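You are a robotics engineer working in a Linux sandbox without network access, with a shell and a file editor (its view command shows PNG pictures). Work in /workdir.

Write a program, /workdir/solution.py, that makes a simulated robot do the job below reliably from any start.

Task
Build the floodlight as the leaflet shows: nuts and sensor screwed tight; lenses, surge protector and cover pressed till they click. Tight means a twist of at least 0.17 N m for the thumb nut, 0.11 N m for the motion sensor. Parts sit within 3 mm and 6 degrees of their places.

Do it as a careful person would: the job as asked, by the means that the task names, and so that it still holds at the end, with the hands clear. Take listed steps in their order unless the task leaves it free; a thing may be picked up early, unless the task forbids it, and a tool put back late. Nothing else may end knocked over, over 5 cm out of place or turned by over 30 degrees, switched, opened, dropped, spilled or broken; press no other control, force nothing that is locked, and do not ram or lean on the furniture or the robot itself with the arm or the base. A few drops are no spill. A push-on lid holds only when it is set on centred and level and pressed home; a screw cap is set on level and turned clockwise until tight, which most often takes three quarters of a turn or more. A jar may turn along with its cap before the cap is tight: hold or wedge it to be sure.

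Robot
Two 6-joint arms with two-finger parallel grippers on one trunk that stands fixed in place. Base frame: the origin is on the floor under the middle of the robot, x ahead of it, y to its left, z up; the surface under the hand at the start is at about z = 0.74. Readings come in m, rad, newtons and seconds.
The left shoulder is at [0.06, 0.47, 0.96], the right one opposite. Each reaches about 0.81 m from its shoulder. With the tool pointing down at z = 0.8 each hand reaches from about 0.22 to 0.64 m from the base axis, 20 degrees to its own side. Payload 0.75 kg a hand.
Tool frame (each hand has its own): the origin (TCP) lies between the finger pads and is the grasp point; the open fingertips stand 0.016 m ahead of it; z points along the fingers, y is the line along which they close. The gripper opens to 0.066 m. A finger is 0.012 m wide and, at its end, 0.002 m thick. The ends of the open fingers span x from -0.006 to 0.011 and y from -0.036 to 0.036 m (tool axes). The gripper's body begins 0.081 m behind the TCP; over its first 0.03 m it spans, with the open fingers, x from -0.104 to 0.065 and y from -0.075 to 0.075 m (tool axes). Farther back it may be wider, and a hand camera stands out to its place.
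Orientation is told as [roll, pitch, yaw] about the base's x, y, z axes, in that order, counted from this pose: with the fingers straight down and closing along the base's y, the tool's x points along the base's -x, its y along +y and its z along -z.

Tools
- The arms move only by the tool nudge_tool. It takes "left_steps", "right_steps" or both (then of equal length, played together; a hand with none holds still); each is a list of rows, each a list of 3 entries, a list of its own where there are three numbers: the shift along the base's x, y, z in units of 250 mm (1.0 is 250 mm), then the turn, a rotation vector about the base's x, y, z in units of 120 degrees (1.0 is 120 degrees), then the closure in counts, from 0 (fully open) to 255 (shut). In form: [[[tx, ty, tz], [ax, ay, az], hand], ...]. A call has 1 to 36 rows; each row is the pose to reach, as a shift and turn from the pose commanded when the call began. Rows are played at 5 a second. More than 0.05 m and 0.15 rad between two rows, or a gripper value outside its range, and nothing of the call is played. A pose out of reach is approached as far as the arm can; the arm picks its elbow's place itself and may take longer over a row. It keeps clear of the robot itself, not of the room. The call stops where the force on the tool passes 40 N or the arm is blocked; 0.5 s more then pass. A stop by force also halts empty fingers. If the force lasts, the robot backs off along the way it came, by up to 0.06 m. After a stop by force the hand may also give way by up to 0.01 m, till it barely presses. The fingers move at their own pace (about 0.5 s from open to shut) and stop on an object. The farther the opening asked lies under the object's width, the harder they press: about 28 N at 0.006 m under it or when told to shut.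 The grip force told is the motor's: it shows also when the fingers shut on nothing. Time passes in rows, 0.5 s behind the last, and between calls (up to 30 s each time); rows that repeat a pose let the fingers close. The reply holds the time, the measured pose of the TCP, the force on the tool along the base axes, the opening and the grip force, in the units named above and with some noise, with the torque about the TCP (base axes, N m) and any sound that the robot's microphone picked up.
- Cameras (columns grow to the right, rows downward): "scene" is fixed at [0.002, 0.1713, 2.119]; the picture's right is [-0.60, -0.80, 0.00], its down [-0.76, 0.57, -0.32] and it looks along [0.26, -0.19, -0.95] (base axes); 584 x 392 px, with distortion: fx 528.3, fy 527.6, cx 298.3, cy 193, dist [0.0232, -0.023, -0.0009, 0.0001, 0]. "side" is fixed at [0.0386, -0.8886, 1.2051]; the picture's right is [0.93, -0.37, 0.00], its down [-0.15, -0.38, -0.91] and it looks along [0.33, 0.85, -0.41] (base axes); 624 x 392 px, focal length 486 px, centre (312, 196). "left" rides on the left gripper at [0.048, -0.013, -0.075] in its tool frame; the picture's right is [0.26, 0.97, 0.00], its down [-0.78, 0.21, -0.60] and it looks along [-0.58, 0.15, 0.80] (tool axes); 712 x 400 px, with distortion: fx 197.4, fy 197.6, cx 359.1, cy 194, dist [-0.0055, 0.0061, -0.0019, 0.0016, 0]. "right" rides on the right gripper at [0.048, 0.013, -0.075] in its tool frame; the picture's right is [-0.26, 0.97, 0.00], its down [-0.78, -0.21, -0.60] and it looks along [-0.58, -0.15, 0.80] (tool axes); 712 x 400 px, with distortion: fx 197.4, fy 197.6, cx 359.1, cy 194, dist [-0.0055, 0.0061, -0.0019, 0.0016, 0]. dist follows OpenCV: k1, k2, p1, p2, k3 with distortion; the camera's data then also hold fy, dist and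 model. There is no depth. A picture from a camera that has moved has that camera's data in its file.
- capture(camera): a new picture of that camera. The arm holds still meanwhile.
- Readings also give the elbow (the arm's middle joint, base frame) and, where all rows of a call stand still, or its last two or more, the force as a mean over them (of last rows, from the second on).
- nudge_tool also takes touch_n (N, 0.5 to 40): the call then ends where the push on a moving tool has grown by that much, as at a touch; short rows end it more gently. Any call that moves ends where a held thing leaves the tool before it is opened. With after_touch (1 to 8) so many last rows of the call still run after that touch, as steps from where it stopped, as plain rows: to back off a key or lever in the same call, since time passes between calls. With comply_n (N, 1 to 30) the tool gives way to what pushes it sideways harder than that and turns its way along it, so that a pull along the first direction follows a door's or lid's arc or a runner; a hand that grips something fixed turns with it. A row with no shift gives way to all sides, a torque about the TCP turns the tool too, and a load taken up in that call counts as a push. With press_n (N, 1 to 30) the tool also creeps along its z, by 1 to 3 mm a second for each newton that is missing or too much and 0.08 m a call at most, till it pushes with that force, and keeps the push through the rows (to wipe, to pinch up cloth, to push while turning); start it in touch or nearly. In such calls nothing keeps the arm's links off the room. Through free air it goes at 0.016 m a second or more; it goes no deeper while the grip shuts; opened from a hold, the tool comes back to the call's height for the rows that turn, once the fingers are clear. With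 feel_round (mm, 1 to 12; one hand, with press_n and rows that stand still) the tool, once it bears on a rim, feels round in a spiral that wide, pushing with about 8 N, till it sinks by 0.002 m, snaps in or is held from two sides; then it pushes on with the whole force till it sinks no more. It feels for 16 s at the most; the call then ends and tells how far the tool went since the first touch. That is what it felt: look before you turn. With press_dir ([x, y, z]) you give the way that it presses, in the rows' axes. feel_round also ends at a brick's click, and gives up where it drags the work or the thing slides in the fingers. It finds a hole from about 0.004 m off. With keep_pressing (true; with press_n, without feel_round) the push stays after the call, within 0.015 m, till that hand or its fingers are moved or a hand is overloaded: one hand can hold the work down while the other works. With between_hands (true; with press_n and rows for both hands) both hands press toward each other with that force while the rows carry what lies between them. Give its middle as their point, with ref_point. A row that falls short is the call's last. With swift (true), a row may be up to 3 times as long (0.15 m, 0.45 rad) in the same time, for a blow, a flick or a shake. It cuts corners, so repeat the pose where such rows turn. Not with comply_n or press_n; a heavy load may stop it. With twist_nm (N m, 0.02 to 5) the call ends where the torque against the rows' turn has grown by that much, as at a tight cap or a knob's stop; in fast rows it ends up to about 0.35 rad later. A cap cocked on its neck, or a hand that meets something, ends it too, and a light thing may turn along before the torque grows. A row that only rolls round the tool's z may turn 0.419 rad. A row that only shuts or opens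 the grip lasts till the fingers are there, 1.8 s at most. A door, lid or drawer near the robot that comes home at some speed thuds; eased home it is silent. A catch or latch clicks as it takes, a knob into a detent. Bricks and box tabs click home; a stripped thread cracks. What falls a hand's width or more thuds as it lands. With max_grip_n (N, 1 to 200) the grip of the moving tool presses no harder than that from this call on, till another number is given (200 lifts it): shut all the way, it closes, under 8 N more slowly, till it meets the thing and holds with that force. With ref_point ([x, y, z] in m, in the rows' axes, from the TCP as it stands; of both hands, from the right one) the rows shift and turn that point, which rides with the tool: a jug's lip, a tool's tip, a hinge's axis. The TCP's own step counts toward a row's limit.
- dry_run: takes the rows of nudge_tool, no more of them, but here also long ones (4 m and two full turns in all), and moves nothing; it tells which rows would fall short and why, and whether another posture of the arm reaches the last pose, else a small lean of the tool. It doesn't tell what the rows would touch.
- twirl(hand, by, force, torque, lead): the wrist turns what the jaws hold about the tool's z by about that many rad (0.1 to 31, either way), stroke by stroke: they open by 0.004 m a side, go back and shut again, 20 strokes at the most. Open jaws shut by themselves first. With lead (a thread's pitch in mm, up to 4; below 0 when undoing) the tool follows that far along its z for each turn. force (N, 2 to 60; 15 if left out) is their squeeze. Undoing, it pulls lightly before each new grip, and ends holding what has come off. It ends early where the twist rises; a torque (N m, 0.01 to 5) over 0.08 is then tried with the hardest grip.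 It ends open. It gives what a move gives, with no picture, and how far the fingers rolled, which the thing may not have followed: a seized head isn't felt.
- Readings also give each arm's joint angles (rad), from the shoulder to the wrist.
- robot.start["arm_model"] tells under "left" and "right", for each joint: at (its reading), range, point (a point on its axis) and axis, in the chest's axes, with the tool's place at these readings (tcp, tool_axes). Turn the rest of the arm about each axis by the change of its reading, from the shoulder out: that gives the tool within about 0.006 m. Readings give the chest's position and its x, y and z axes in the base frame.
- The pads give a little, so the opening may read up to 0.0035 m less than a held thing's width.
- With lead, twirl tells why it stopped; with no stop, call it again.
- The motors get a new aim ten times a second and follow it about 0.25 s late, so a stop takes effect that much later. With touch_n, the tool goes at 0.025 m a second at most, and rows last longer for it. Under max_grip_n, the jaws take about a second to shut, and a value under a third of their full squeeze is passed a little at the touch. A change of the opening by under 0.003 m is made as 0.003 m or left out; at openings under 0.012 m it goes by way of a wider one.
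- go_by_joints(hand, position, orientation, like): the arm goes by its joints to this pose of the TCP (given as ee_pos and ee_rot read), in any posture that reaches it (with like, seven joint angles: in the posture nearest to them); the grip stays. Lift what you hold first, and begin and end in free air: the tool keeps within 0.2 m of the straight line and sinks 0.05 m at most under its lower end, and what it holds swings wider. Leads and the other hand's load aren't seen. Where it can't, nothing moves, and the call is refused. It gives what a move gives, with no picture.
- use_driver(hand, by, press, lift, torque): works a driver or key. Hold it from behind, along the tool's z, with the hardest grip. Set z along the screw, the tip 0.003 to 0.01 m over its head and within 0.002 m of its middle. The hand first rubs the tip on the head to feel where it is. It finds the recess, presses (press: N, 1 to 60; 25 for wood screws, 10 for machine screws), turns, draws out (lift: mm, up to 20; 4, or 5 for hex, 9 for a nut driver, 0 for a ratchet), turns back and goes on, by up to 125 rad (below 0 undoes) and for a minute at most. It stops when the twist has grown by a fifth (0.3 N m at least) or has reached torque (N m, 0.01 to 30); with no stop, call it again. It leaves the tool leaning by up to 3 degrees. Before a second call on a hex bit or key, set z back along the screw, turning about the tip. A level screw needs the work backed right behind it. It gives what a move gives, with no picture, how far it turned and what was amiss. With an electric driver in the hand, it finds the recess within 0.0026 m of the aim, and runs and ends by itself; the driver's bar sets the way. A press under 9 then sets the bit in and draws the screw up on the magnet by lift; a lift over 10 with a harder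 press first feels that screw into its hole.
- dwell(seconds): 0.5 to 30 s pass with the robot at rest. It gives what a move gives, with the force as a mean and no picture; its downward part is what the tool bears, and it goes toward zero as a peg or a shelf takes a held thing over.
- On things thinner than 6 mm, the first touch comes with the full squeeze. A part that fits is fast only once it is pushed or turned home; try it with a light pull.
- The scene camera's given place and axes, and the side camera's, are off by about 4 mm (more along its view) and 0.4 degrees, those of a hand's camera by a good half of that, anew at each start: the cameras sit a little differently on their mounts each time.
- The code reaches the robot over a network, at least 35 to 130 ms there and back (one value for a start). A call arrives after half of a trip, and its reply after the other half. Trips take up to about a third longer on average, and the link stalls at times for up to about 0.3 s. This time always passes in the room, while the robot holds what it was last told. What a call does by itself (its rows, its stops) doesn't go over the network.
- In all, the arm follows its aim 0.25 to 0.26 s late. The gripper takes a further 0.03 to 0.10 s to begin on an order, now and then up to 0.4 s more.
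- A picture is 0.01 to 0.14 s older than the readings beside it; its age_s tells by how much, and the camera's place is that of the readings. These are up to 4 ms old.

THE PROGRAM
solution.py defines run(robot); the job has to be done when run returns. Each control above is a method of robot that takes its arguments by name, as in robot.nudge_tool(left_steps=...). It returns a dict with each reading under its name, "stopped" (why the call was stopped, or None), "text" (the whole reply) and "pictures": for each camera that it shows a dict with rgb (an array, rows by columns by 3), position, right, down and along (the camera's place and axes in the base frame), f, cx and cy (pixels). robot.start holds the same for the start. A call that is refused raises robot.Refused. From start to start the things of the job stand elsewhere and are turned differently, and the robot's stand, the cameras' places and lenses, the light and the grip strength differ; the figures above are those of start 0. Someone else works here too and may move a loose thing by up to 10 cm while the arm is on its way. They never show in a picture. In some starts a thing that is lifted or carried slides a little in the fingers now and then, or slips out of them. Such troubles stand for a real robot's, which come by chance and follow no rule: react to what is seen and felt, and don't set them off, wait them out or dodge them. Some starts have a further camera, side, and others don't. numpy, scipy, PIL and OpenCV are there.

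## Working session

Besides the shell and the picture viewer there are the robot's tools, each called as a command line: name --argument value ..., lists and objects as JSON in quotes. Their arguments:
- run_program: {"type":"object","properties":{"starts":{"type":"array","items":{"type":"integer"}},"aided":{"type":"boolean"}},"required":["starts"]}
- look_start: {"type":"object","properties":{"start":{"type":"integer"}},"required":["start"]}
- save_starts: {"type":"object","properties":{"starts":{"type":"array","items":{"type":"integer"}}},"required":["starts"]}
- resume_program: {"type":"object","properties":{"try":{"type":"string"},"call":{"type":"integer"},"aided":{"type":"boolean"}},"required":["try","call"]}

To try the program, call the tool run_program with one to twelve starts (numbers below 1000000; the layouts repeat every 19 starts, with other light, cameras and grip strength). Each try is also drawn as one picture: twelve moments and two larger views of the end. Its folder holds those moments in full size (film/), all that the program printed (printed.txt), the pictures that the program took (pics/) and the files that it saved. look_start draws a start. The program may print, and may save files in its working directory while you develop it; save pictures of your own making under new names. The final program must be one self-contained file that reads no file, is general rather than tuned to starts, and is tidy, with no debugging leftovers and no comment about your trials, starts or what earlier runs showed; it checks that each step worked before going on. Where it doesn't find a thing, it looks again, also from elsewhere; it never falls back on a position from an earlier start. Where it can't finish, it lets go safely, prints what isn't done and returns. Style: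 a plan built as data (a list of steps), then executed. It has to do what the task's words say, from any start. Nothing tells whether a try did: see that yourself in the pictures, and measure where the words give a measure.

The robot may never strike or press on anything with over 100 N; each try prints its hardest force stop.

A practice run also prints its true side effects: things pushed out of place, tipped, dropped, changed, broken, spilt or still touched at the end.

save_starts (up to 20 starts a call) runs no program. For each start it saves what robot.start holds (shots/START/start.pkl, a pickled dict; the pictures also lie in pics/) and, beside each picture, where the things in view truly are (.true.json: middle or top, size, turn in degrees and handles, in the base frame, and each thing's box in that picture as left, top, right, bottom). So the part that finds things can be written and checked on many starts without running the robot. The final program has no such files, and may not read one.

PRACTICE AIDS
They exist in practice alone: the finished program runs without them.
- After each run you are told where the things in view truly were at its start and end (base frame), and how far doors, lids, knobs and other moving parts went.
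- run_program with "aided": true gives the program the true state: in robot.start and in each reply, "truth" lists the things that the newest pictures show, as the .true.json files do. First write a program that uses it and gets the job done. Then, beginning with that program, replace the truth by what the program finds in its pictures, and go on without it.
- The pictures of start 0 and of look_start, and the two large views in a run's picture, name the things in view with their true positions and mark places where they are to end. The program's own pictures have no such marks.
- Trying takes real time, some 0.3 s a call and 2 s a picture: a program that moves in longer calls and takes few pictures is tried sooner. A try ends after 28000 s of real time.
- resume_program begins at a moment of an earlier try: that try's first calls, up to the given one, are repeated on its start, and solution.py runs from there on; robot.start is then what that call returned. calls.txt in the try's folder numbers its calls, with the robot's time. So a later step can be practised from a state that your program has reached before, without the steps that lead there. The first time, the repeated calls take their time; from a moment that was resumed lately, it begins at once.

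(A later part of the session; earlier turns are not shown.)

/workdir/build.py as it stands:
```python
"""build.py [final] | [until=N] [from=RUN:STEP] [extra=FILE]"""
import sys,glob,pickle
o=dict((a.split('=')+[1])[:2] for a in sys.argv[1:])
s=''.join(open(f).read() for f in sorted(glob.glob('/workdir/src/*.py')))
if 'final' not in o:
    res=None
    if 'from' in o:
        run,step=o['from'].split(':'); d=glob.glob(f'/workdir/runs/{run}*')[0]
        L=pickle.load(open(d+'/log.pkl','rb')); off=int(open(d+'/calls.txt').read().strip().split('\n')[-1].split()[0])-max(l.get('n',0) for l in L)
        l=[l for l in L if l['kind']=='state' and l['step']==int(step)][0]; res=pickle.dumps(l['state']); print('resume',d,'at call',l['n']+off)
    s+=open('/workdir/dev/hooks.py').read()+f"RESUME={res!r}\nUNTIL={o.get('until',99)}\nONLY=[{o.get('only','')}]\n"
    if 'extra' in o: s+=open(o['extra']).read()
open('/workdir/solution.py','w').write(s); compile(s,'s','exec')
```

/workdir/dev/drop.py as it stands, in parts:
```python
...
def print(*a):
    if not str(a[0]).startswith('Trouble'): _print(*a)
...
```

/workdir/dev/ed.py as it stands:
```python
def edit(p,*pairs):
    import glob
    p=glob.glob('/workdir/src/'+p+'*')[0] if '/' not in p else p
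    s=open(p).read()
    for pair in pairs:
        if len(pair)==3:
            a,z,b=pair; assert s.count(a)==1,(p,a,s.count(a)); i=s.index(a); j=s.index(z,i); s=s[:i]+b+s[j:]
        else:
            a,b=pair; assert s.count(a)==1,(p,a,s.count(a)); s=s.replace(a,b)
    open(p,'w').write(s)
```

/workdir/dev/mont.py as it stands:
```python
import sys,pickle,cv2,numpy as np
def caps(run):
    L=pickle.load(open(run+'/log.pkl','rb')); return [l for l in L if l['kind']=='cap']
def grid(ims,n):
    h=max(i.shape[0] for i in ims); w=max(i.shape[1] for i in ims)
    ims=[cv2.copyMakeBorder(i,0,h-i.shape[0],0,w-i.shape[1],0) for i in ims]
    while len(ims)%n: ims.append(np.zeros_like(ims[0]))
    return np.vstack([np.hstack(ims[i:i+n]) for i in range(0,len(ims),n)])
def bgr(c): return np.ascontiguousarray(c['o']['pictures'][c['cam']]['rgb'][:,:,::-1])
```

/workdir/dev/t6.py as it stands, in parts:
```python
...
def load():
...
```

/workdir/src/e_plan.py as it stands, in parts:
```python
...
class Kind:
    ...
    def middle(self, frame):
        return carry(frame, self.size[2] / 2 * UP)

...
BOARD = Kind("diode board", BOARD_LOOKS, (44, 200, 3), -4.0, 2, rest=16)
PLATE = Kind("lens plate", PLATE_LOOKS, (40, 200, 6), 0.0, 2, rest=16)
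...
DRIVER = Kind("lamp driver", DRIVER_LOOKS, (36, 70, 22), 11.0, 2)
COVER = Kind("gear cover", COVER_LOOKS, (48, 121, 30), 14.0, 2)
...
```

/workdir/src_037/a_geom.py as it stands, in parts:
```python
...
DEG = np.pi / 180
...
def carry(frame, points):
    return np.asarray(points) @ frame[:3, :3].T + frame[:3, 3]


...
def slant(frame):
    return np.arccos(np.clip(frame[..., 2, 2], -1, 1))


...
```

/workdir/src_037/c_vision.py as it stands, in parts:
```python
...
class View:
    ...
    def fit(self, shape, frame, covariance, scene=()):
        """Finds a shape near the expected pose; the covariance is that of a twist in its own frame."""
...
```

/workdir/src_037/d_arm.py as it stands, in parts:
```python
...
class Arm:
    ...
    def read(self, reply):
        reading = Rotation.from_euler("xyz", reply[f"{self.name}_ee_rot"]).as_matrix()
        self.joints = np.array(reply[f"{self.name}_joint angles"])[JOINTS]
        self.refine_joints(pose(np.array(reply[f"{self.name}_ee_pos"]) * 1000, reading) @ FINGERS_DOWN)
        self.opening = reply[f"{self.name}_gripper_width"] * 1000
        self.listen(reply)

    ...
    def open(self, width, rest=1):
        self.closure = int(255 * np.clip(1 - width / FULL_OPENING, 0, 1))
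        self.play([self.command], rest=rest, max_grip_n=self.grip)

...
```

View /workdir/v/a.png

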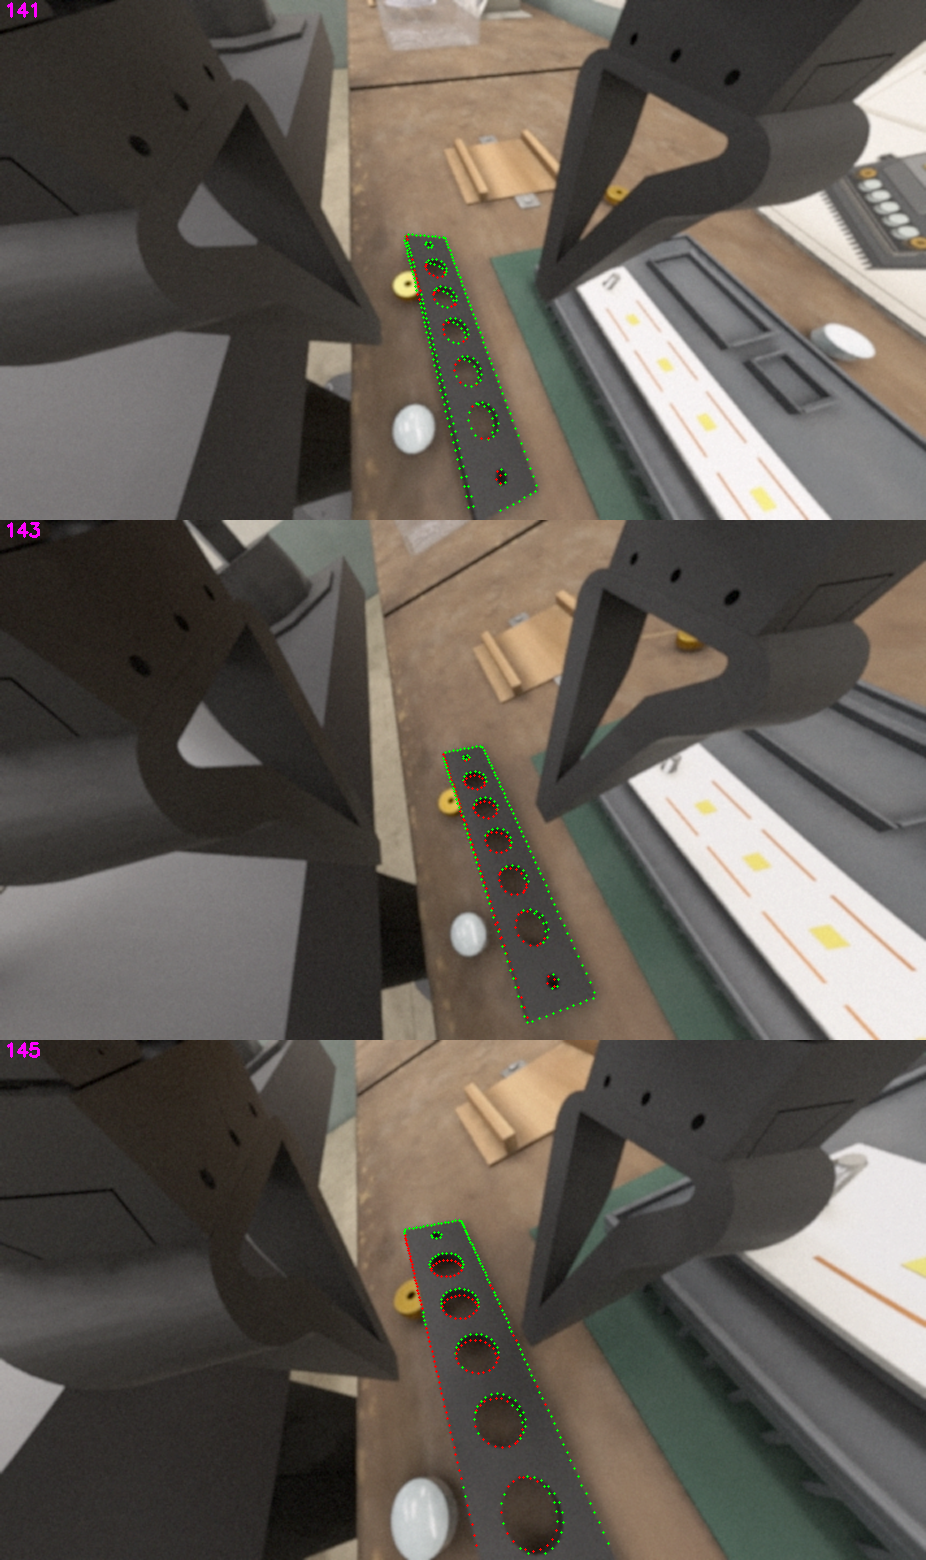

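```bash
cd /workdir/dev && cat > n6.py <<'E'
from lib import *
K={k.name.split()[-1]:k for k in(BOARD,PLATE,DRIVER,COVER)}
rows=[]
for d in sorted(glob.glob('/workdir/runs/0[234]*_start*')):
    if int(d.split('/')[-1][:3]) not in (28,29,30,31,37,39,40): continue
    txt=open(d+'/log.txt').read()
    if not any(float(m)<.62 for m in re.findall(r'fit (?:board|plate|driver|cover)/\d ([\d.]+)',txt)): continue
    L=pickle.load(open(d+'/log.pkl','rb')); T={}; sh=np.eye(4)
    for l in L:
        if l['kind']=='state': sh=l['state']['shift']
        if l['kind']=='call':
            for t in l['o'].get('truth',[]): T[t['name'].split()[-1]]=t
        if l['kind']=='fit' and l['shape'].split('/')[0] in K and l['score']<.62:
            k=l['shape'].split('/')[0]; t=T[k]; e=carry(sh,np.array(t['centre'])*1000)-K[k].middle(l['pose'])
            rows.append((round(l['score'],2),k,[w for w in l['why'] if w in('pick','visit','inspect','sight_part')],round(np.linalg.norm(e)),t['tilt'],round(slant(l['pose'])/DEG),d[-12:],l['n']))
for r in sorted(rows):
    if r[0]>.33: print(*r)
E
python3 n6.py
```

```text
0.36 board ['pick'] 28 0 10 039_start112 55
0.36 driver ['visit'] 12 79 0 s/028_start9 1230
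0.37 driver ['visit'] 5 79 0 s/028_start9 1222
0.37 driver ['visit'] 157 0 0 /028_start19 911
0.38 driver ['visit'] 6 79 0 s/028_start9 1194
0.38 driver ['visit'] 157 0 0 /028_start19 915
0.39 cover ['visit'] 6 90 37 /030_start75 1010
0.42 plate ['visit'] 5 40 0 /031_start87 74
0.43 plate ['visit'] 2 15 14 s/028_start1 69
0.46 cover ['sight_part'] 1 178 2 /028_start11 1705
0.46 cover ['sight_part'] 1 180 0 /028_start11 1807
0.46 plate ['visit'] 2 15 14 s/028_start1 77
0.47 cover ['sight_part'] 1 179 1 /028_start11 1618
0.47 cover ['sight_part'] 1 179 1 /028_start11 1647
0.47 cover ['sight_part'] 1 179 1 /028_start11 1655
0.47 cover ['sight_part'] 1 179 2 /028_start11 1689
0.47 cover ['sight_part'] 1 180 0 /028_start11 1678
0.47 cover ['sight_part'] 1 180 0 /028_start11 1714
0.47 cover ['sight_part'] 1 180 1 /028_start11 1611
0.47 cover ['visit'] 6 154 0 /028_start11 1820
0.47 plate ['pick'] 1 23 23 040_start200 157
0.48 cover ['sight_part'] 0 179 1 /028_start11 1786
0.48 cover ['sight_part'] 0 179 1 /028_start11 1802
0.48 cover ['sight_part'] 1 178 2 /028_start11 1722
0.48 cover ['sight_part'] 1 179 1 /028_start11 1637
0.48 cover ['sight_part'] 1 179 1 /028_start11 1680
0.48 cover ['sight_part'] 1 180 0 /028_start11 1695
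0.48 cover ['sight_part'] 1 180 1 /028_start11 1605
0.48 cover ['sight_part'] 1 180 1 /028_start11 1625
0.48 cover ['sight_part'] 1 180 1 /028_start11 1729
0.48 plate ['pick'] 1 23 23 040_start200 145
0.49 cover ['sight_part'] 0 179 1 /028_start11 1766
0.49 cover ['sight_part'] 1 179 1 /028_start11 1794
0.49 cover ['sight_part'] 1 180 1 /028_start11 1778
0.49 driver ['visit'] 5 79 34 s/028_start9 1214
0.49 plate ['pick'] 1 23 23 040_start200 169
0.5 cover ['sight_part'] 1 180 1 /028_start11 1603
0.51 cover ['sight_part'] 1 179 1 /028_start11 1753
0.51 cover ['visit'] 68 90 2 /030_start76 845
0.51 driver ['visit'] 13 79 22 s/028_start9 1208
0.52 cover ['sight_part'] 1 180 1 /028_start11 1751
0.52 driver ['visit'] 4 79 0 s/028_start9 1202
0.52 driver ['visit'] 13 79 0 s/028_start9 1220
0.53 cover ['visit'] 1 180 0 /028_start11 1573
0.53 cover ['visit'] 65 90 11 /030_start76 837
0.53 driver ['visit'] 12 79 38 s/028_start9 1204
0.53 driver ['visit'] 13 79 0 s/028_start9 1192
0.54 cover ['pick'] 1 180 0 /028_start11 1575
0.54 plate ['visit'] 1 10 9 /028_start10 112
0.55 driver ['visit'] 5 79 15 s/028_start9 1190
0.58 driver ['sight_part'] 1 179 0 s/028_start3 1139
0.58 plate ['visit'] 1 23 23 040_start200 143
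0.58 plate ['visit'] 1 23 23 040_start200 155
0.58 plate ['visit'] 1 23 23 040_start200 167
0.59 driver ['visit'] 4 79 14 s/028_start9 1226
0.59 driver ['visit'] 4 79 15 s/028_start9 1218
0.59 plate ['visit'] 1 7 6 /028_start11 97
0.61 driver ['sight_part'] 1 179 0 s/028_start3 1137
0.61 driver ['visit'] 5 79 28 s/028_start9 1200
0.62 plate ['pick'] 1 10 9 /028_start10 114
```

```bash
cd /workdir/dev && python3 - <<'E'
from ed import edit
edit('g',
("        if fit.score < 0.5 or other:","        if fit.score < (0.42 if kind.rest else 0.5) or other:"),
("""                table.loose = []
""","""                table.loose, table.mistakes = [], []
"""))
E
cd .. && rm -rf src_041 && cp -r src src_041 && python3 build.py extra=dev/drop.py
```

```text
(no output)
```

run_program --starts '[130,131,132,133,134,135,136,137,138,139,140,143]' --aided true

```text
start 130: the program ran to its end; ended at 295 s after 174 calls; force stops 0; side effects: none; picture: runs/041_start130/film.png
truly, at the start (base frame, m): diode board middle [0.392, 0.202, 0.757], turned 0.0 degrees; lens plate middle [0.392, 0.278, 0.759], turned 0.0 degrees; lamp driver middle [0.33, -0.336, 0.751], turned -30.0 degrees; thumb nut middle [0.238, -0.004, 0.746], turned -59.0 degrees; thumb nut middle [0.243, 0.084, 0.746], turned -31.0 degrees; frosted lens middle [0.242, -0.103, 0.749], turned -107.0 degrees; frosted lens middle [0.231, -0.188, 0.749], turned 54.0 degrees; frosted lens middle [0.613, -0.379, 0.749], turned 149.0 degrees; frosted lens middle [0.306, -0.031, 0.749], turned 113.0 degrees; frosted lens middle [0.483, -0.354, 0.749], turned 93.0 degrees; surge protector middle [0.253, -0.366, 0.752], turned -103.0 degrees; gear cover middle [0.559, -0.275, 0.755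], turned -167.0 degrees; motion sensor middle [0.425, -0.276, 0.755], turned -40.0 degrees; floodlight body middle [0.422, -0.051, 0.766], turned -90.0 degrees; leaflet middle [0.761, -0.064, 0.873], turned -87.0 degrees
truly, at the end (base frame, m): diode board middle [0.355, -0.015, 0.774], turned -28.0 degrees; lens plate middle [0.392, 0.278, 0.759], turned 0.0 degrees; lamp driver middle [0.33, -0.336, 0.751], turned -30.0 degrees; thumb nut middle [0.238, -0.004, 0.746], turned -59.0 degrees; thumb nut middle [0.243, 0.084, 0.746], turned -31.0 degrees; frosted lens middle [0.242, -0.103, 0.749], turned -107.0 degrees; frosted lens middle [0.231, -0.188, 0.749], turned 54.0 degrees; frosted lens middle [0.613, -0.379, 0.749], turned 149.0 degrees; frosted lens middle [0.306, -0.031, 0.749], turned 113.0 degrees; frosted lens middle [0.483, -0.354, 0.749], turned 93.0 degrees; surge protector middle [0.253, -0.366, 0.752], turned -103.0 degrees; gear cover middle [0.559, -0.275, 0.755], turned -167.0 degrees; motion sensor middle [0.425, -0.276, 0.755], turned -40.0 degrees; open polybag middle [0.412, 0.91, 0.779]
FAILED diode board ([-48, 63, 33], 0)
Not done: lens plate, thumb nut, thumb nut, lens, lens, lens, lens, lens, surge protector, lamp driver, gear cover, motion sensor
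calls 174 clock 294.6

start 131: the program ran to its end; ended at 2359 s after 1337 calls; force stops 0; side effects: flood lens on the floor; picture: runs/041_start131/film.png
truly, at the start (base frame, m): diode board middle [0.392, 0.252, 0.757], turned 0.0 degrees; lens plate middle [0.395, 0.32, 0.759], turned -5.0 degrees; lamp driver middle [0.474, -0.37, 0.751], turned -28.0 degrees; thumb nut middle [0.266, 0.179, 0.746], turned 75.0 degrees; thumb nut middle [0.287, -0.225, 0.746], turned -115.0 degrees; frosted lens middle [0.571, -0.189, 0.749], turned 47.0 degrees; frosted lens middle [0.242, 0.05, 0.749], turned -93.0 degrees; frosted lens middle [0.312, -0.04, 0.749], turned 60.0 degrees; frosted lens middle [0.286, -0.346, 0.749], turned 70.0 degrees; frosted lens middle [0.609, -0.239, 0.749], turned -2.0 degrees; surge protector middle [0.241, -0.08, 0.752], turned 53.0 degrees; gear cover middle [0.437, -0.252, 0.755], turned 79.0 degrees; motion sensor middle [0.348, -0.221, 0.755], turned -78.0 degrees; floodlight body middle [0.422, -0.001, 0.766], turned -90.0 degrees
truly, at the end (base frame, m): diode board middle [0.381, -0.013, 0.774], turned -89.0 degrees; lens plate middle [0.381, -0.014, 0.779], turned -89.0 degrees; lamp driver middle [0.455, 0.057, 0.774], turned 91.0 degrees; thumb nut middle [0.38, 0.075, 0.788], turned -38.0 degrees; thumb nut middle [0.383, -0.101, 0.788], turned -163.0 degrees; frosted lens middle [0.382, -0.044, 0.785], turned 64.0 degrees; frosted lens middle [0.38, 0.016, 0.785], turned 117.0 degrees; frosted lens middle [0.381, -0.014, 0.785], turned 121.0 degrees; frosted lens middle [0.336, -0.473, 0.009], turned 117.0 degrees; frosted lens middle [0.382, -0.074, 0.785], turned 89.0 degrees;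 surge protector middle [0.456, -0.005, 0.775], turned -89.0 degrees; gear cover middle [0.455, 0.037, 0.778], turned 91.0 degrees; motion sensor middle [0.458, -0.083, 0.786], turned -65.0 degrees; open polybag middle [0.413, 0.96, 0.779]
FAILED lens None
The floodlight is built.
calls 1337 clock 2359.5

start 132: the program ran to its end; ended at 2932 s after 1512 calls; force stops 0; side effects: flood lens is still touched; picture: runs/041_start132/film.png
truly, at the start (base frame, m): diode board middle [0.392, 0.352, 0.757], turned 0.0 degrees; lens plate middle [0.392, 0.428, 0.759], turned 0.0 degrees; lamp driver middle [0.385, -0.189, 0.751], turned 97.0 degrees; thumb nut middle [0.568, 0.111, 0.746], turned 148.0 degrees; thumb nut middle [0.236, 0.254, 0.746], turned 103.0 degrees; frosted lens middle [0.273, 0.009, 0.749], turned 125.0 degrees; frosted lens middle [0.567, -0.043, 0.749], turned -71.0 degrees; frosted lens middle [0.239, -0.093, 0.749], turned 176.0 degrees; frosted lens middle [0.267, -0.159, 0.749], turned 151.0 degrees; frosted lens middle [0.554, -0.099, 0.749], turned -93.0 degrees; surge protector middle [0.419, -0.257, 0.752], turned -115.0 degrees; gear cover middle [0.534, -0.155, 0.755], turned -176.0 degrees; motion sensor middle [0.402, -0.33, 0.755], turned 41.0 degrees; floodlight body middle [0.422, 0.099, 0.766], turned -90.0 degrees
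truly, at the end (base frame, m): diode board middle [0.378, 0.095, 0.774], turned -91.0 degrees; lens plate middle [0.379, 0.095, 0.779], turned -91.0 degrees; lamp driver middle [0.454, 0.162, 0.774], turned 89.0 degrees; thumb nut middle [0.377, 0.006, 0.788], turned 114.0 degrees; thumb nut middle [0.38, 0.182, 0.788], turned 154.0 degrees; frosted lens middle [0.379, 0.095, 0.785], turned 176.0 degrees; frosted lens middle [0.378, 0.065, 0.785], turned -56.0 degrees; frosted lens middle [0.379, 0.125, 0.785], turned 81.0 degrees; frosted lens middle [0.127, -0.056, 0.152], turned 177.0 degrees; frosted lens middle [0.378, 0.035, 0.785], turned -94.0 degrees; surge protector middle [0.454, 0.099, 0.775], turned -91.0 degrees; gear cover middle [0.454, 0.142, 0.778], turned -91.0 degrees; motion sensor middle [0.353, -0.15, 0.754], turned -83.0 degrees; floodlight body middle [0.416, 0.103, 0.766], turned -91.0 degrees; leaflet middle [0.726, 0.124, 0.873], turned -82.0 degrees
FAILED lens None
FAILED motion sensor ([-31, -247, -11], 127)
The floodlight is built.
calls 1503 clock 2931.5

start 133: the program ran to its end; ended at 2511 s after 1225 calls; force stops 0; side effects: none; picture: runs/041_start133/film.png
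truly, at the start (base frame, m): diode board middle [0.392, 0.252, 0.757], turned 0.0 degrees; lens plate middle [0.392, 0.328, 0.759], turned 0.0 degrees; lamp driver middle [0.348, -0.447, 0.751], turned 45.0 degrees; thumb nut middle [0.241, 0.001, 0.746], turned -111.0 degrees; thumb nut middle [0.553, 0.067, 0.746], turned -136.0 degrees; frosted lens middle [0.288, 0.159, 0.749], turned 27.0 degrees; frosted lens middle [0.382, -0.37, 0.749], turned 159.0 degrees; frosted lens middle [0.253, -0.408, 0.749], turned 67.0 degrees; frosted lens middle [0.257, -0.066, 0.749], turned 4.0 degrees; frosted lens middle [0.431, -0.465, 0.749], turned -112.0 degrees; surge protector middle [0.591, -0.383, 0.752], turned -111.0 degrees; gear cover middle [0.347, -0.283, 0.755], turned 158.0 degrees; motion sensor middle [0.638, -0.2, 0.755], turned 79.0 degrees; floodlight body middle [0.422, -0.001, 0.766], turned -90.0 degrees; leaflet middle [0.712, 0.074, 0.873], turned -91.0 degrees
truly, at the end (base frame, m): diode board middle [0.382, -0.009, 0.774], turned -90.0 degrees; lens plate middle [0.384, -0.01, 0.779], turned -89.0 degrees; lamp driver middle [0.458, 0.058, 0.774], turned 90.0 degrees; thumb nut middle [0.384, -0.098, 0.788], turned 97.0 degrees; thumb nut middle [0.383, 0.078, 0.788], turned -145.0 degrees; frosted lens middle [0.383, 0.05, 0.785], turned -56.0 degrees; frosted lens middle [0.384, -0.04, 0.785], turned -152.0 degrees; frosted lens middle [0.384, -0.07, 0.785], turned 143.0 degrees; frosted lens middle [0.383, 0.02, 0.785], turned -25.0 degrees; frosted lens middle [0.384, -0.01, 0.785], turned 154.0 degrees; surge protector middle [0.458, -0.004, 0.775], turned -89.0 degrees; gear cover middle [0.458, 0.039, 0.778], turned -90.0 degrees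; motion sensor middle [0.459, -0.082, 0.786], turned 80.0 degrees; open polybag middle [0.413, 0.96, 0.779]
The floodlight is built.
calls 1225 clock 2511.3

start 134: the program ran to its end; ended at 3240 s after 1716 calls; force stops 0; side effects: none; picture: runs/041_start134/film.png
truly, at the start (base frame, m): diode board middle [0.392, 0.352, 0.757], turned 0.0 degrees; lens plate middle [0.392, 0.428, 0.759], turned 0.0 degrees; lamp driver middle [0.456, -0.37, 0.751], turned 161.0 degrees; thumb nut middle [0.571, 0.079, 0.746], turned -22.0 degrees; thumb nut middle [0.26, 0.1, 0.746], turned 97.0 degrees; frosted lens middle [0.343, -0.116, 0.749], turned -175.0 degrees; frosted lens middle [0.383, -0.274, 0.749], turned -174.0 degrees; frosted lens middle [0.292, -0.111, 0.749], turned 100.0 degrees; frosted lens middle [0.263, 0.047, 0.749], turned -90.0 degrees; frosted lens middle [0.614, -0.136, 0.749], turned 103.0 degrees; surge protector middle [0.383, -0.381, 0.752], turned -43.0 degrees; gear cover middle [0.476, -0.184, 0.755], turned -113.0 degrees; motion sensor middle [0.234, -0.08, 0.755], turned 114.0 degrees; floodlight body middle [0.422, 0.099, 0.766], turned -90.0 degrees
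truly, at the end (base frame, m): diode board middle [0.381, 0.092, 0.774], turned -91.0 degrees; lens plate middle [0.381, 0.094, 0.779], turned -91.0 degrees; lamp driver middle [0.456, 0.159, 0.774], turned -91.0 degrees; thumb nut middle [0.379, 0.005, 0.788], turned -84.0 degrees; thumb nut middle [0.382, 0.181, 0.788], turned -9.0 degrees; frosted lens middle [0.38, 0.064, 0.785], turned -102.0 degrees; frosted lens middle [0.379, 0.034, 0.785], turned -65.0 degrees; frosted lens middle [0.381, 0.094, 0.785], turned 112.0 degrees; frosted lens middle [0.381, 0.124, 0.785], turned -161.0 degrees; frosted lens middle [0.062, 0.147, 0.058], turned 176.0 degrees; surge protector middle [0.456, 0.097, 0.775], turned -1.0 degrees; gear cover middle [0.456, 0.14, 0.778], turned -91.0 degrees; motion sensor middle [0.454, 0.019, 0.786], turned -124.0 degrees
FAILED lens ([-358, 49, -696], 90)
The floodlight is built.
calls 1716 clock 3240.1

start 135: the program ran to its end; ended at 297 s after 202 calls; force stops 0; side effects: none; picture: runs/041_start135/film.png
truly, at the start (base frame, m): diode board middle [0.395, 0.357, 0.757], turned 0.0 degrees; lens plate middle [0.392, 0.428, 0.759], turned 0.0 degrees; lamp driver middle [0.435, -0.123, 0.751], turned -19.0 degrees; thumb nut middle [0.274, -0.042, 0.746], turned -2.0 degrees; thumb nut middle [0.225, -0.084, 0.746], turned -168.0 degrees; frosted lens middle [0.524, -0.135, 0.749], turned 159.0 degrees; frosted lens middle [0.266, 0.074, 0.749], turned -7.0 degrees; frosted lens middle [0.239, 0.133, 0.749], turned -146.0 degrees; frosted lens middle [0.274, -0.153, 0.749], turned -96.0 degrees; frosted lens middle [0.407, -0.189, 0.749], turned -26.0 degrees; surge protector middle [0.383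, -0.298, 0.752], turned 174.0 degrees; gear cover middle [0.608, -0.235, 0.755], turned -95.0 degrees; motion sensor middle [0.35, -0.174, 0.755], turned -38.0 degrees; floodlight body middle [0.422, 0.099, 0.766], turned -90.0 degrees; leaflet middle [0.703, 0.143, 0.873], turned -95.0 degrees
truly, at the end (base frame, m): diode board middle [0.417, 0.118, 0.772], turned -87.0 degrees; lens plate middle [0.392, 0.428, 0.759], turned 0.0 degrees; lamp driver middle [0.435, -0.123, 0.751], turned -19.0 degrees; thumb nut middle [0.274, -0.042, 0.746], turned -2.0 degrees; thumb nut middle [0.225, -0.084, 0.746], turned -168.0 degrees; frosted lens middle [0.524, -0.135, 0.749], turned 159.0 degrees; frosted lens middle [0.266, 0.074, 0.749], turned -7.0 degrees; frosted lens middle [0.239, 0.133, 0.749], turned -146.0 degrees; frosted lens middle [0.274, -0.153, 0.749], turned -96.0 degrees; frosted lens middle [0.407, -0.189, 0.749], turned -26.0 degrees; surge protector middle [0.383, -0.298, 0.752], turned 174.0 degrees; gear cover middle [0.608, -0.235, 0.755], turned -95.0 degrees; motion sensor middle [0.35, -0.174, 0.755], turned -38.0 degrees
FAILED diode board ([-5, 33, 25], 10)
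Not done: lens plate, thumb nut, thumb nut, lens, lens, lens, lens, lens, surge protector, lamp driver, gear cover, motion sensor
calls 202 clock 296.9

start 136: the program ran to its end; ended at 1920 s after 1126 calls; force stops 0; side effects: none; picture: runs/041_start136/film.png
truly, at the start (base frame, m): diode board middle [0.392, 0.252, 0.757], turned 0.0 degrees; lens plate middle [0.392, 0.328, 0.759], turned 0.0 degrees; lamp driver middle [0.423, -0.269, 0.751], turned -42.0 degrees; thumb nut middle [0.254, 0.113, 0.746], turned -46.0 degrees; thumb nut middle [0.237, 0.004, 0.746], turned 136.0 degrees; frosted lens middle [0.309, 0.085, 0.749], turned 141.0 degrees; frosted lens middle [0.29, 0.024, 0.749], turned -33.0 degrees; frosted lens middle [0.244, -0.069, 0.749], turned -103.0 degrees; frosted lens middle [0.303, -0.239, 0.749], turned 100.0 degrees; frosted lens middle [0.313, -0.427, 0.749], turned -40.0 degrees; surge protector middle [0.298, -0.366, 0.752], turned 135.0 degrees; gear cover middle [0.602, -0.333, 0.755], turned 70.0 degrees; motion sensor middle [0.619, -0.183, 0.755], turned 61.0 degrees; floodlight body middle [0.422, -0.001, 0.766], turned -90.0 degrees
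truly, at the end (base frame, m): diode board middle [0.39, -0.018, 0.774], turned -94.0 degrees; lens plate middle [0.391, -0.018, 0.779], turned -94.0 degrees; lamp driver middle [0.469, 0.046, 0.774], turned 86.0 degrees; thumb nut middle [0.395, 0.071, 0.788], turned 30.0 degrees; thumb nut middle [0.384, -0.105, 0.788], turned -28.0 degrees; frosted lens middle [0.391, -0.018, 0.785], turned -116.0 degrees; frosted lens middle [0.392, 0.012, 0.785], turned -140.0 degrees; frosted lens middle [0.394, 0.042, 0.785], turned 25.0 degrees; frosted lens middle [0.387, -0.077, 0.785], turned 142.0 degrees; frosted lens middle [0.389, -0.048, 0.785], turned -172.0 degrees; surge protector middle [0.465, -0.016, 0.775], turned -3.0 degrees; gear cover middle [0.468, 0.027, 0.778], turned 86.0 degrees; motion sensor middle [0.46, -0.093, 0.786], turned 66.0 degrees; open polybag middle [0.413, 0.96, 0.779]
The floodlight is built.
calls 1125 clock 1919.8

start 137: the program ran to its end; ended at 2876 s after 1935 calls; force stops 0; side effects: none; picture: runs/041_start137/film.png
truly, at the start (base frame, m): diode board middle [0.392, 0.352, 0.757], turned 0.0 degrees; lens plate middle [0.389, 0.415, 0.759], turned 0.0 degrees; lamp driver middle [0.34, -0.334, 0.751], turned 167.0 degrees; thumb nut middle [0.268, 0.205, 0.746], turned -18.0 degrees; thumb nut middle [0.463, 0.297, 0.746], turned 33.0 degrees; frosted lens middle [0.565, 0.114, 0.749], turned 130.0 degrees; frosted lens middle [0.285, -0.033, 0.749], turned 59.0 degrees; frosted lens middle [0.272, -0.375, 0.749], turned 100.0 degrees; frosted lens middle [0.277, 0.104, 0.749], turned 61.0 degrees; frosted lens middle [0.226, 0.111, 0.749], turned -19.0 degrees; surge protector middle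 [0.228, -0.029, 0.752], turned -15.0 degrees; gear cover middle [0.43, -0.177, 0.755], turned -87.0 degrees; motion sensor middle [0.414, -0.323, 0.755], turned -106.0 degrees; floodlight body middle [0.422, 0.099, 0.766], turned -90.0 degrees; leaflet middle [0.735, 0.144, 0.873], turned -87.0 degrees
truly, at the end (base frame, m): diode board middle [0.371, 0.106, 0.774], turned -94.0 degrees; lens plate middle [0.371, 0.106, 0.779], turned -94.0 degrees; lamp driver middle [0.45, 0.17, 0.774], turned -94.0 degrees; thumb nut middle [0.365, 0.019, 0.788], turned -28.0 degrees; thumb nut middle [0.377, 0.195, 0.788], turned 38.0 degrees; frosted lens middle [0.565, 0.114, 0.749], turned 130.0 degrees; frosted lens middle [0.313, 0.047, 0.75], turned 66.0 degrees; frosted lens middle [0.279, 0.185, 0.752], turned -147.0 degrees; frosted lens middle [0.32, 0.115, 0.752], turned -142.0 degrees; frosted lens middle [0.297, 0.107, 0.749], turned 39.0 degrees; surge protector middle [0.446, 0.108, 0.775], turned 86.0 degrees; gear cover middle [0.449, 0.15, 0.778], turned -94.0 degrees; motion sensor middle [0.441, 0.03, 0.786], turned -95.0 degrees
FAILED lens ([-52, -269, 0], 90)
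FAILED lens ([-122, -50, -3], 54)
FAILED lens ([-171, -30, 0], 0)
FAILED lens ([-113, 3, 0], 180)
FAILED lens ([-123, -2, -5], 54)
The floodlight is built.
calls 1935 clock 2875.9

start 138: the program ran to its end; ended at 1712 s after 1109 calls; force stops 0; side effects: none; picture: runs/041_start138/film.png
truly, at the start (base frame, m): diode board middle [0.392, 0.302, 0.757], turned 0.0 degrees; lens plate middle [0.392, 0.378, 0.759], turned 0.0 degrees; lamp driver middle [0.433, -0.215, 0.751], turned 5.0 degrees; thumb nut middle [0.254, 0.284, 0.746], turned -168.0 degrees; thumb nut middle [0.297, -0.192, 0.746], turned 12.0 degrees; frosted lens middle [0.292, -0.012, 0.749], turned 48.0 degrees; frosted lens middle [0.348, -0.231, 0.749], turned -67.0 degrees; frosted lens middle [0.241, -0.092, 0.749], turned 168.0 degrees; frosted lens middle [0.519, -0.25, 0.749], turned -64.0 degrees; frosted lens middle [0.419, -0.13, 0.749], turned 0.0 degrees; surge protector middle [0.506, -0.307, 0.752], turned 105.0 degrees; gear cover middle [0.392, -0.346, 0.755], turned -77.0 degrees; motion sensor middle [0.262, -0.329, 0.755], turned -133.0 degrees; floodlight body middle [0.422, 0.049, 0.766], turned -90.0 degrees; leaflet middle [0.689, 0.148, 0.873], turned -102.0 degrees
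truly, at the end (base frame, m): diode board middle [0.382, 0.039, 0.774], turned -90.0 degrees; lens plate middle [0.381, 0.04, 0.779], turned -90.0 degrees; lamp driver middle [0.456, 0.108, 0.774], turned 90.0 degrees; thumb nut middle [0.382, 0.128, 0.788], turned -69.0 degrees; thumb nut middle [0.381, -0.048, 0.788], turned -13.0 degrees; frosted lens middle [0.381, 0.07, 0.785], turned 49.0 degrees; frosted lens middle [0.381, -0.02, 0.785], turned -22.0 degrees; frosted lens middle [0.381, 0.04, 0.785], turned 161.0 degrees; frosted lens middle [0.381, 0.1, 0.785], turned -96.0 degrees; frosted lens middle [0.381, 0.01, 0.785], turned 12.0 degrees; surge protector middle [0.457, 0.046, 0.775], turned -90.0 degrees; gear cover middle [0.457, 0.088, 0.778], turned -90.0 degrees; motion sensor middle [0.456, -0.032, 0.786], turned -157.0 degrees
The floodlight is built.
calls 1109 clock 1712.4

start 139: the program ran to its end; ended at 1526 s after 984 calls; force stops 0; side effects: none; picture: runs/041_start139/film.png
truly, at the start (base frame, m): diode board middle [0.342, 0.152, 0.757], turned 0.0 degrees; lens plate middle [0.342, 0.228, 0.759], turned 0.0 degrees; lamp driver middle [0.379, -0.382, 0.751], turned 125.0 degrees; thumb nut middle [0.249, -0.259, 0.746], turned -7.0 degrees; thumb nut middle [0.227, -0.049, 0.746], turned 172.0 degrees; frosted lens middle [0.516, -0.166, 0.749], turned 149.0 degrees; frosted lens middle [0.447, 0.094, 0.749], turned 156.0 degrees; frosted lens middle [0.209, -0.311, 0.749], turned 98.0 degrees; frosted lens middle [0.205, -0.252, 0.749], turned -175.0 degrees; frosted lens middle [0.485, -0.216, 0.749], turned -97.0 degrees; surge protector middle [0.311, -0.289, 0.752], turned 40.0 degrees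; gear cover middle [0.533, -0.348, 0.755], turned -121.0 degrees; motion sensor middle [0.231, -0.43, 0.755], turned 132.0 degrees; floodlight body middle [0.372, -0.101, 0.766], turned -90.0 degrees; leaflet middle [0.666, -0.054, 0.873], turned -88.0 degrees
truly, at the end (base frame, m): diode board middle [0.335, -0.112, 0.774], turned -90.0 degrees; lens plate middle [0.334, -0.111, 0.779], turned -90.0 degrees; lamp driver middle [0.409, -0.043, 0.774], turned -90.0 degrees; thumb nut middle [0.335, -0.199, 0.788], turned 0.0 degrees; thumb nut middle [0.334, -0.023, 0.788], turned -100.0 degrees; frosted lens middle [0.334, -0.081, 0.785], turned 179.0 degrees; frosted lens middle [0.334, -0.051, 0.785], turned 95.0 degrees; frosted lens middle [0.334, -0.111, 0.785], turned 108.0 degrees; frosted lens middle [0.335, -0.171, 0.785], turned 95.0 degrees; frosted lens middle [0.334, -0.141, 0.785], turned -23.0 degrees; surge protector middle [0.409, -0.105, 0.775], turned 90.0 degrees; gear cover middle [0.409, -0.062, 0.778], turned -90.0 degrees; motion sensor middle [0.41, -0.183, 0.786], turned -158.0 degrees; open polybag middle [0.362, 0.86, 0.779]
The floodlight is built.
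calls 984 clock 1525.6

start 140: the program ran to its end; ended at 250 s after 112 calls; force stops 0; side effects: none; picture: runs/041_start140/film.png
truly, at the start (base frame, m): diode board middle [0.392, 0.252, 0.757], turned 0.0 degrees; lens plate middle [0.39, 0.315, 0.759], turned 3.0 degrees; lamp driver middle [0.397, -0.234, 0.751], turned -64.0 degrees; thumb nut middle [0.279, 0.127, 0.746], turned 25.0 degrees; thumb nut middle [0.254, -0.07, 0.746], turned -15.0 degrees; frosted lens middle [0.273, -0.2, 0.749], turned 50.0 degrees; frosted lens middle [0.519, -0.224, 0.749], turned 79.0 degrees; frosted lens middle [0.263, -0.371, 0.749], turned -162.0 degrees; frosted lens middle [0.244, -0.145, 0.749], turned 88.0 degrees; frosted lens middle [0.244, 0.059, 0.749], turned 62.0 degrees; surge protector middle [0.4, -0.394, 0.752], turned 6.0 degrees; gear cover middle [0.495, -0.327, 0.755], turned -75.0 degrees; motion sensor middle [0.467, -0.223, 0.755], turned -23.0 degrees; floodlight body middle [0.422, -0.001, 0.766], turned -90.0 degrees; leaflet middle [0.714, -0.131, 0.873], turned -81.0 degrees
truly, at the end (base frame, m): diode board middle [0.369, -0.003, 0.779], turned -90.0 degrees; lens plate middle [0.39, 0.315, 0.759], turned 3.0 degrees; lamp driver middle [0.397, -0.234, 0.751], turned -64.0 degrees; thumb nut middle [0.279, 0.127, 0.746], turned 25.0 degrees; thumb nut middle [0.254, -0.07, 0.746], turned -15.0 degrees; frosted lens middle [0.273, -0.2, 0.749], turned 50.0 degrees; frosted lens middle [0.519, -0.224, 0.749], turned 79.0 degrees; frosted lens middle [0.263, -0.371, 0.749], turned -162.0 degrees; frosted lens middle [0.244, -0.145, 0.749], turned 88.0 degrees; frosted lens middle [0.244, 0.059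, 0.749], turned 62.0 degrees; surge protector middle [0.4, -0.394, 0.752], turned 6.0 degrees; gear cover middle [0.495, -0.327, 0.755], turned -75.0 degrees; motion sensor middle [0.467, -0.223, 0.755], turned -23.0 degrees; open polybag middle [0.413, 0.96, 0.779]
FAILED diode board ([-54, 4, 23], 41)
Not done: lens plate, thumb nut, thumb nut, lens, lens, lens, lens, lens, surge protector, lamp driver, gear cover, motion sensor
calls 112 clock 249.7

start 143: the program ran to its end; ended at 1674 s after 1052 calls; force stops 0; side effects: none; picture: runs/041_start143/film.png
truly, at the start (base frame, m): diode board middle [0.392, 0.152, 0.757], turned 0.0 degrees; lens plate middle [0.392, 0.228, 0.759], turned 0.0 degrees; lamp driver middle [0.387, -0.337, 0.751], turned -96.0 degrees; thumb nut middle [0.49, 0.095, 0.746], turned 151.0 degrees; thumb nut middle [0.244, 0.033, 0.746], turned -37.0 degrees; frosted lens middle [0.542, -0.094, 0.749], turned -22.0 degrees; frosted lens middle [0.233, -0.07, 0.749], turned 133.0 degrees; frosted lens middle [0.257, -0.145, 0.749], turned -25.0 degrees; frosted lens middle [0.504, -0.294, 0.749], turned 20.0 degrees; frosted lens middle [0.229, -0.211, 0.749], turned -152.0 degrees; surge protector middle [0.261, -0.491, 0.752], turned 148.0 degrees; gear cover middle [0.475, -0.485, 0.755], turned 111.0 degrees; motion sensor middle [0.511, -0.37, 0.755], turned -165.0 degrees; floodlight body middle [0.422, -0.101, 0.766], turned -90.0 degrees; leaflet middle [0.703, -0.132, 0.873], turned -98.0 degrees
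truly, at the end (base frame, m): diode board middle [0.385, -0.107, 0.774], turned -91.0 degrees; lens plate middle [0.385, -0.107, 0.779], turned -91.0 degrees; lamp driver middle [0.46, -0.041, 0.774], turned -91.0 degrees; thumb nut middle [0.386, -0.02, 0.788], turned 85.0 degrees; thumb nut middle [0.383, -0.196, 0.788], turned 176.0 degrees; frosted lens middle [0.385, -0.077, 0.785], turned 6.0 degrees; frosted lens middle [0.386, -0.047, 0.785], turned 134.0 degrees; frosted lens middle [0.385, -0.107, 0.785], turned 84.0 degrees; frosted lens middle [0.383, -0.167, 0.785], turned 28.0 degrees; frosted lens middle [0.384, -0.137, 0.785], turned -149.0 degrees; surge protector middle [0.46, -0.103, 0.775], turned 179.0 degrees; gear cover middle [0.46, -0.061, 0.778], turned -91.0 degrees; motion sensor middle [0.458, -0.181, 0.786], turned 162.0 degrees
The floodlight is built.
calls 1052 clock 1673.5
```

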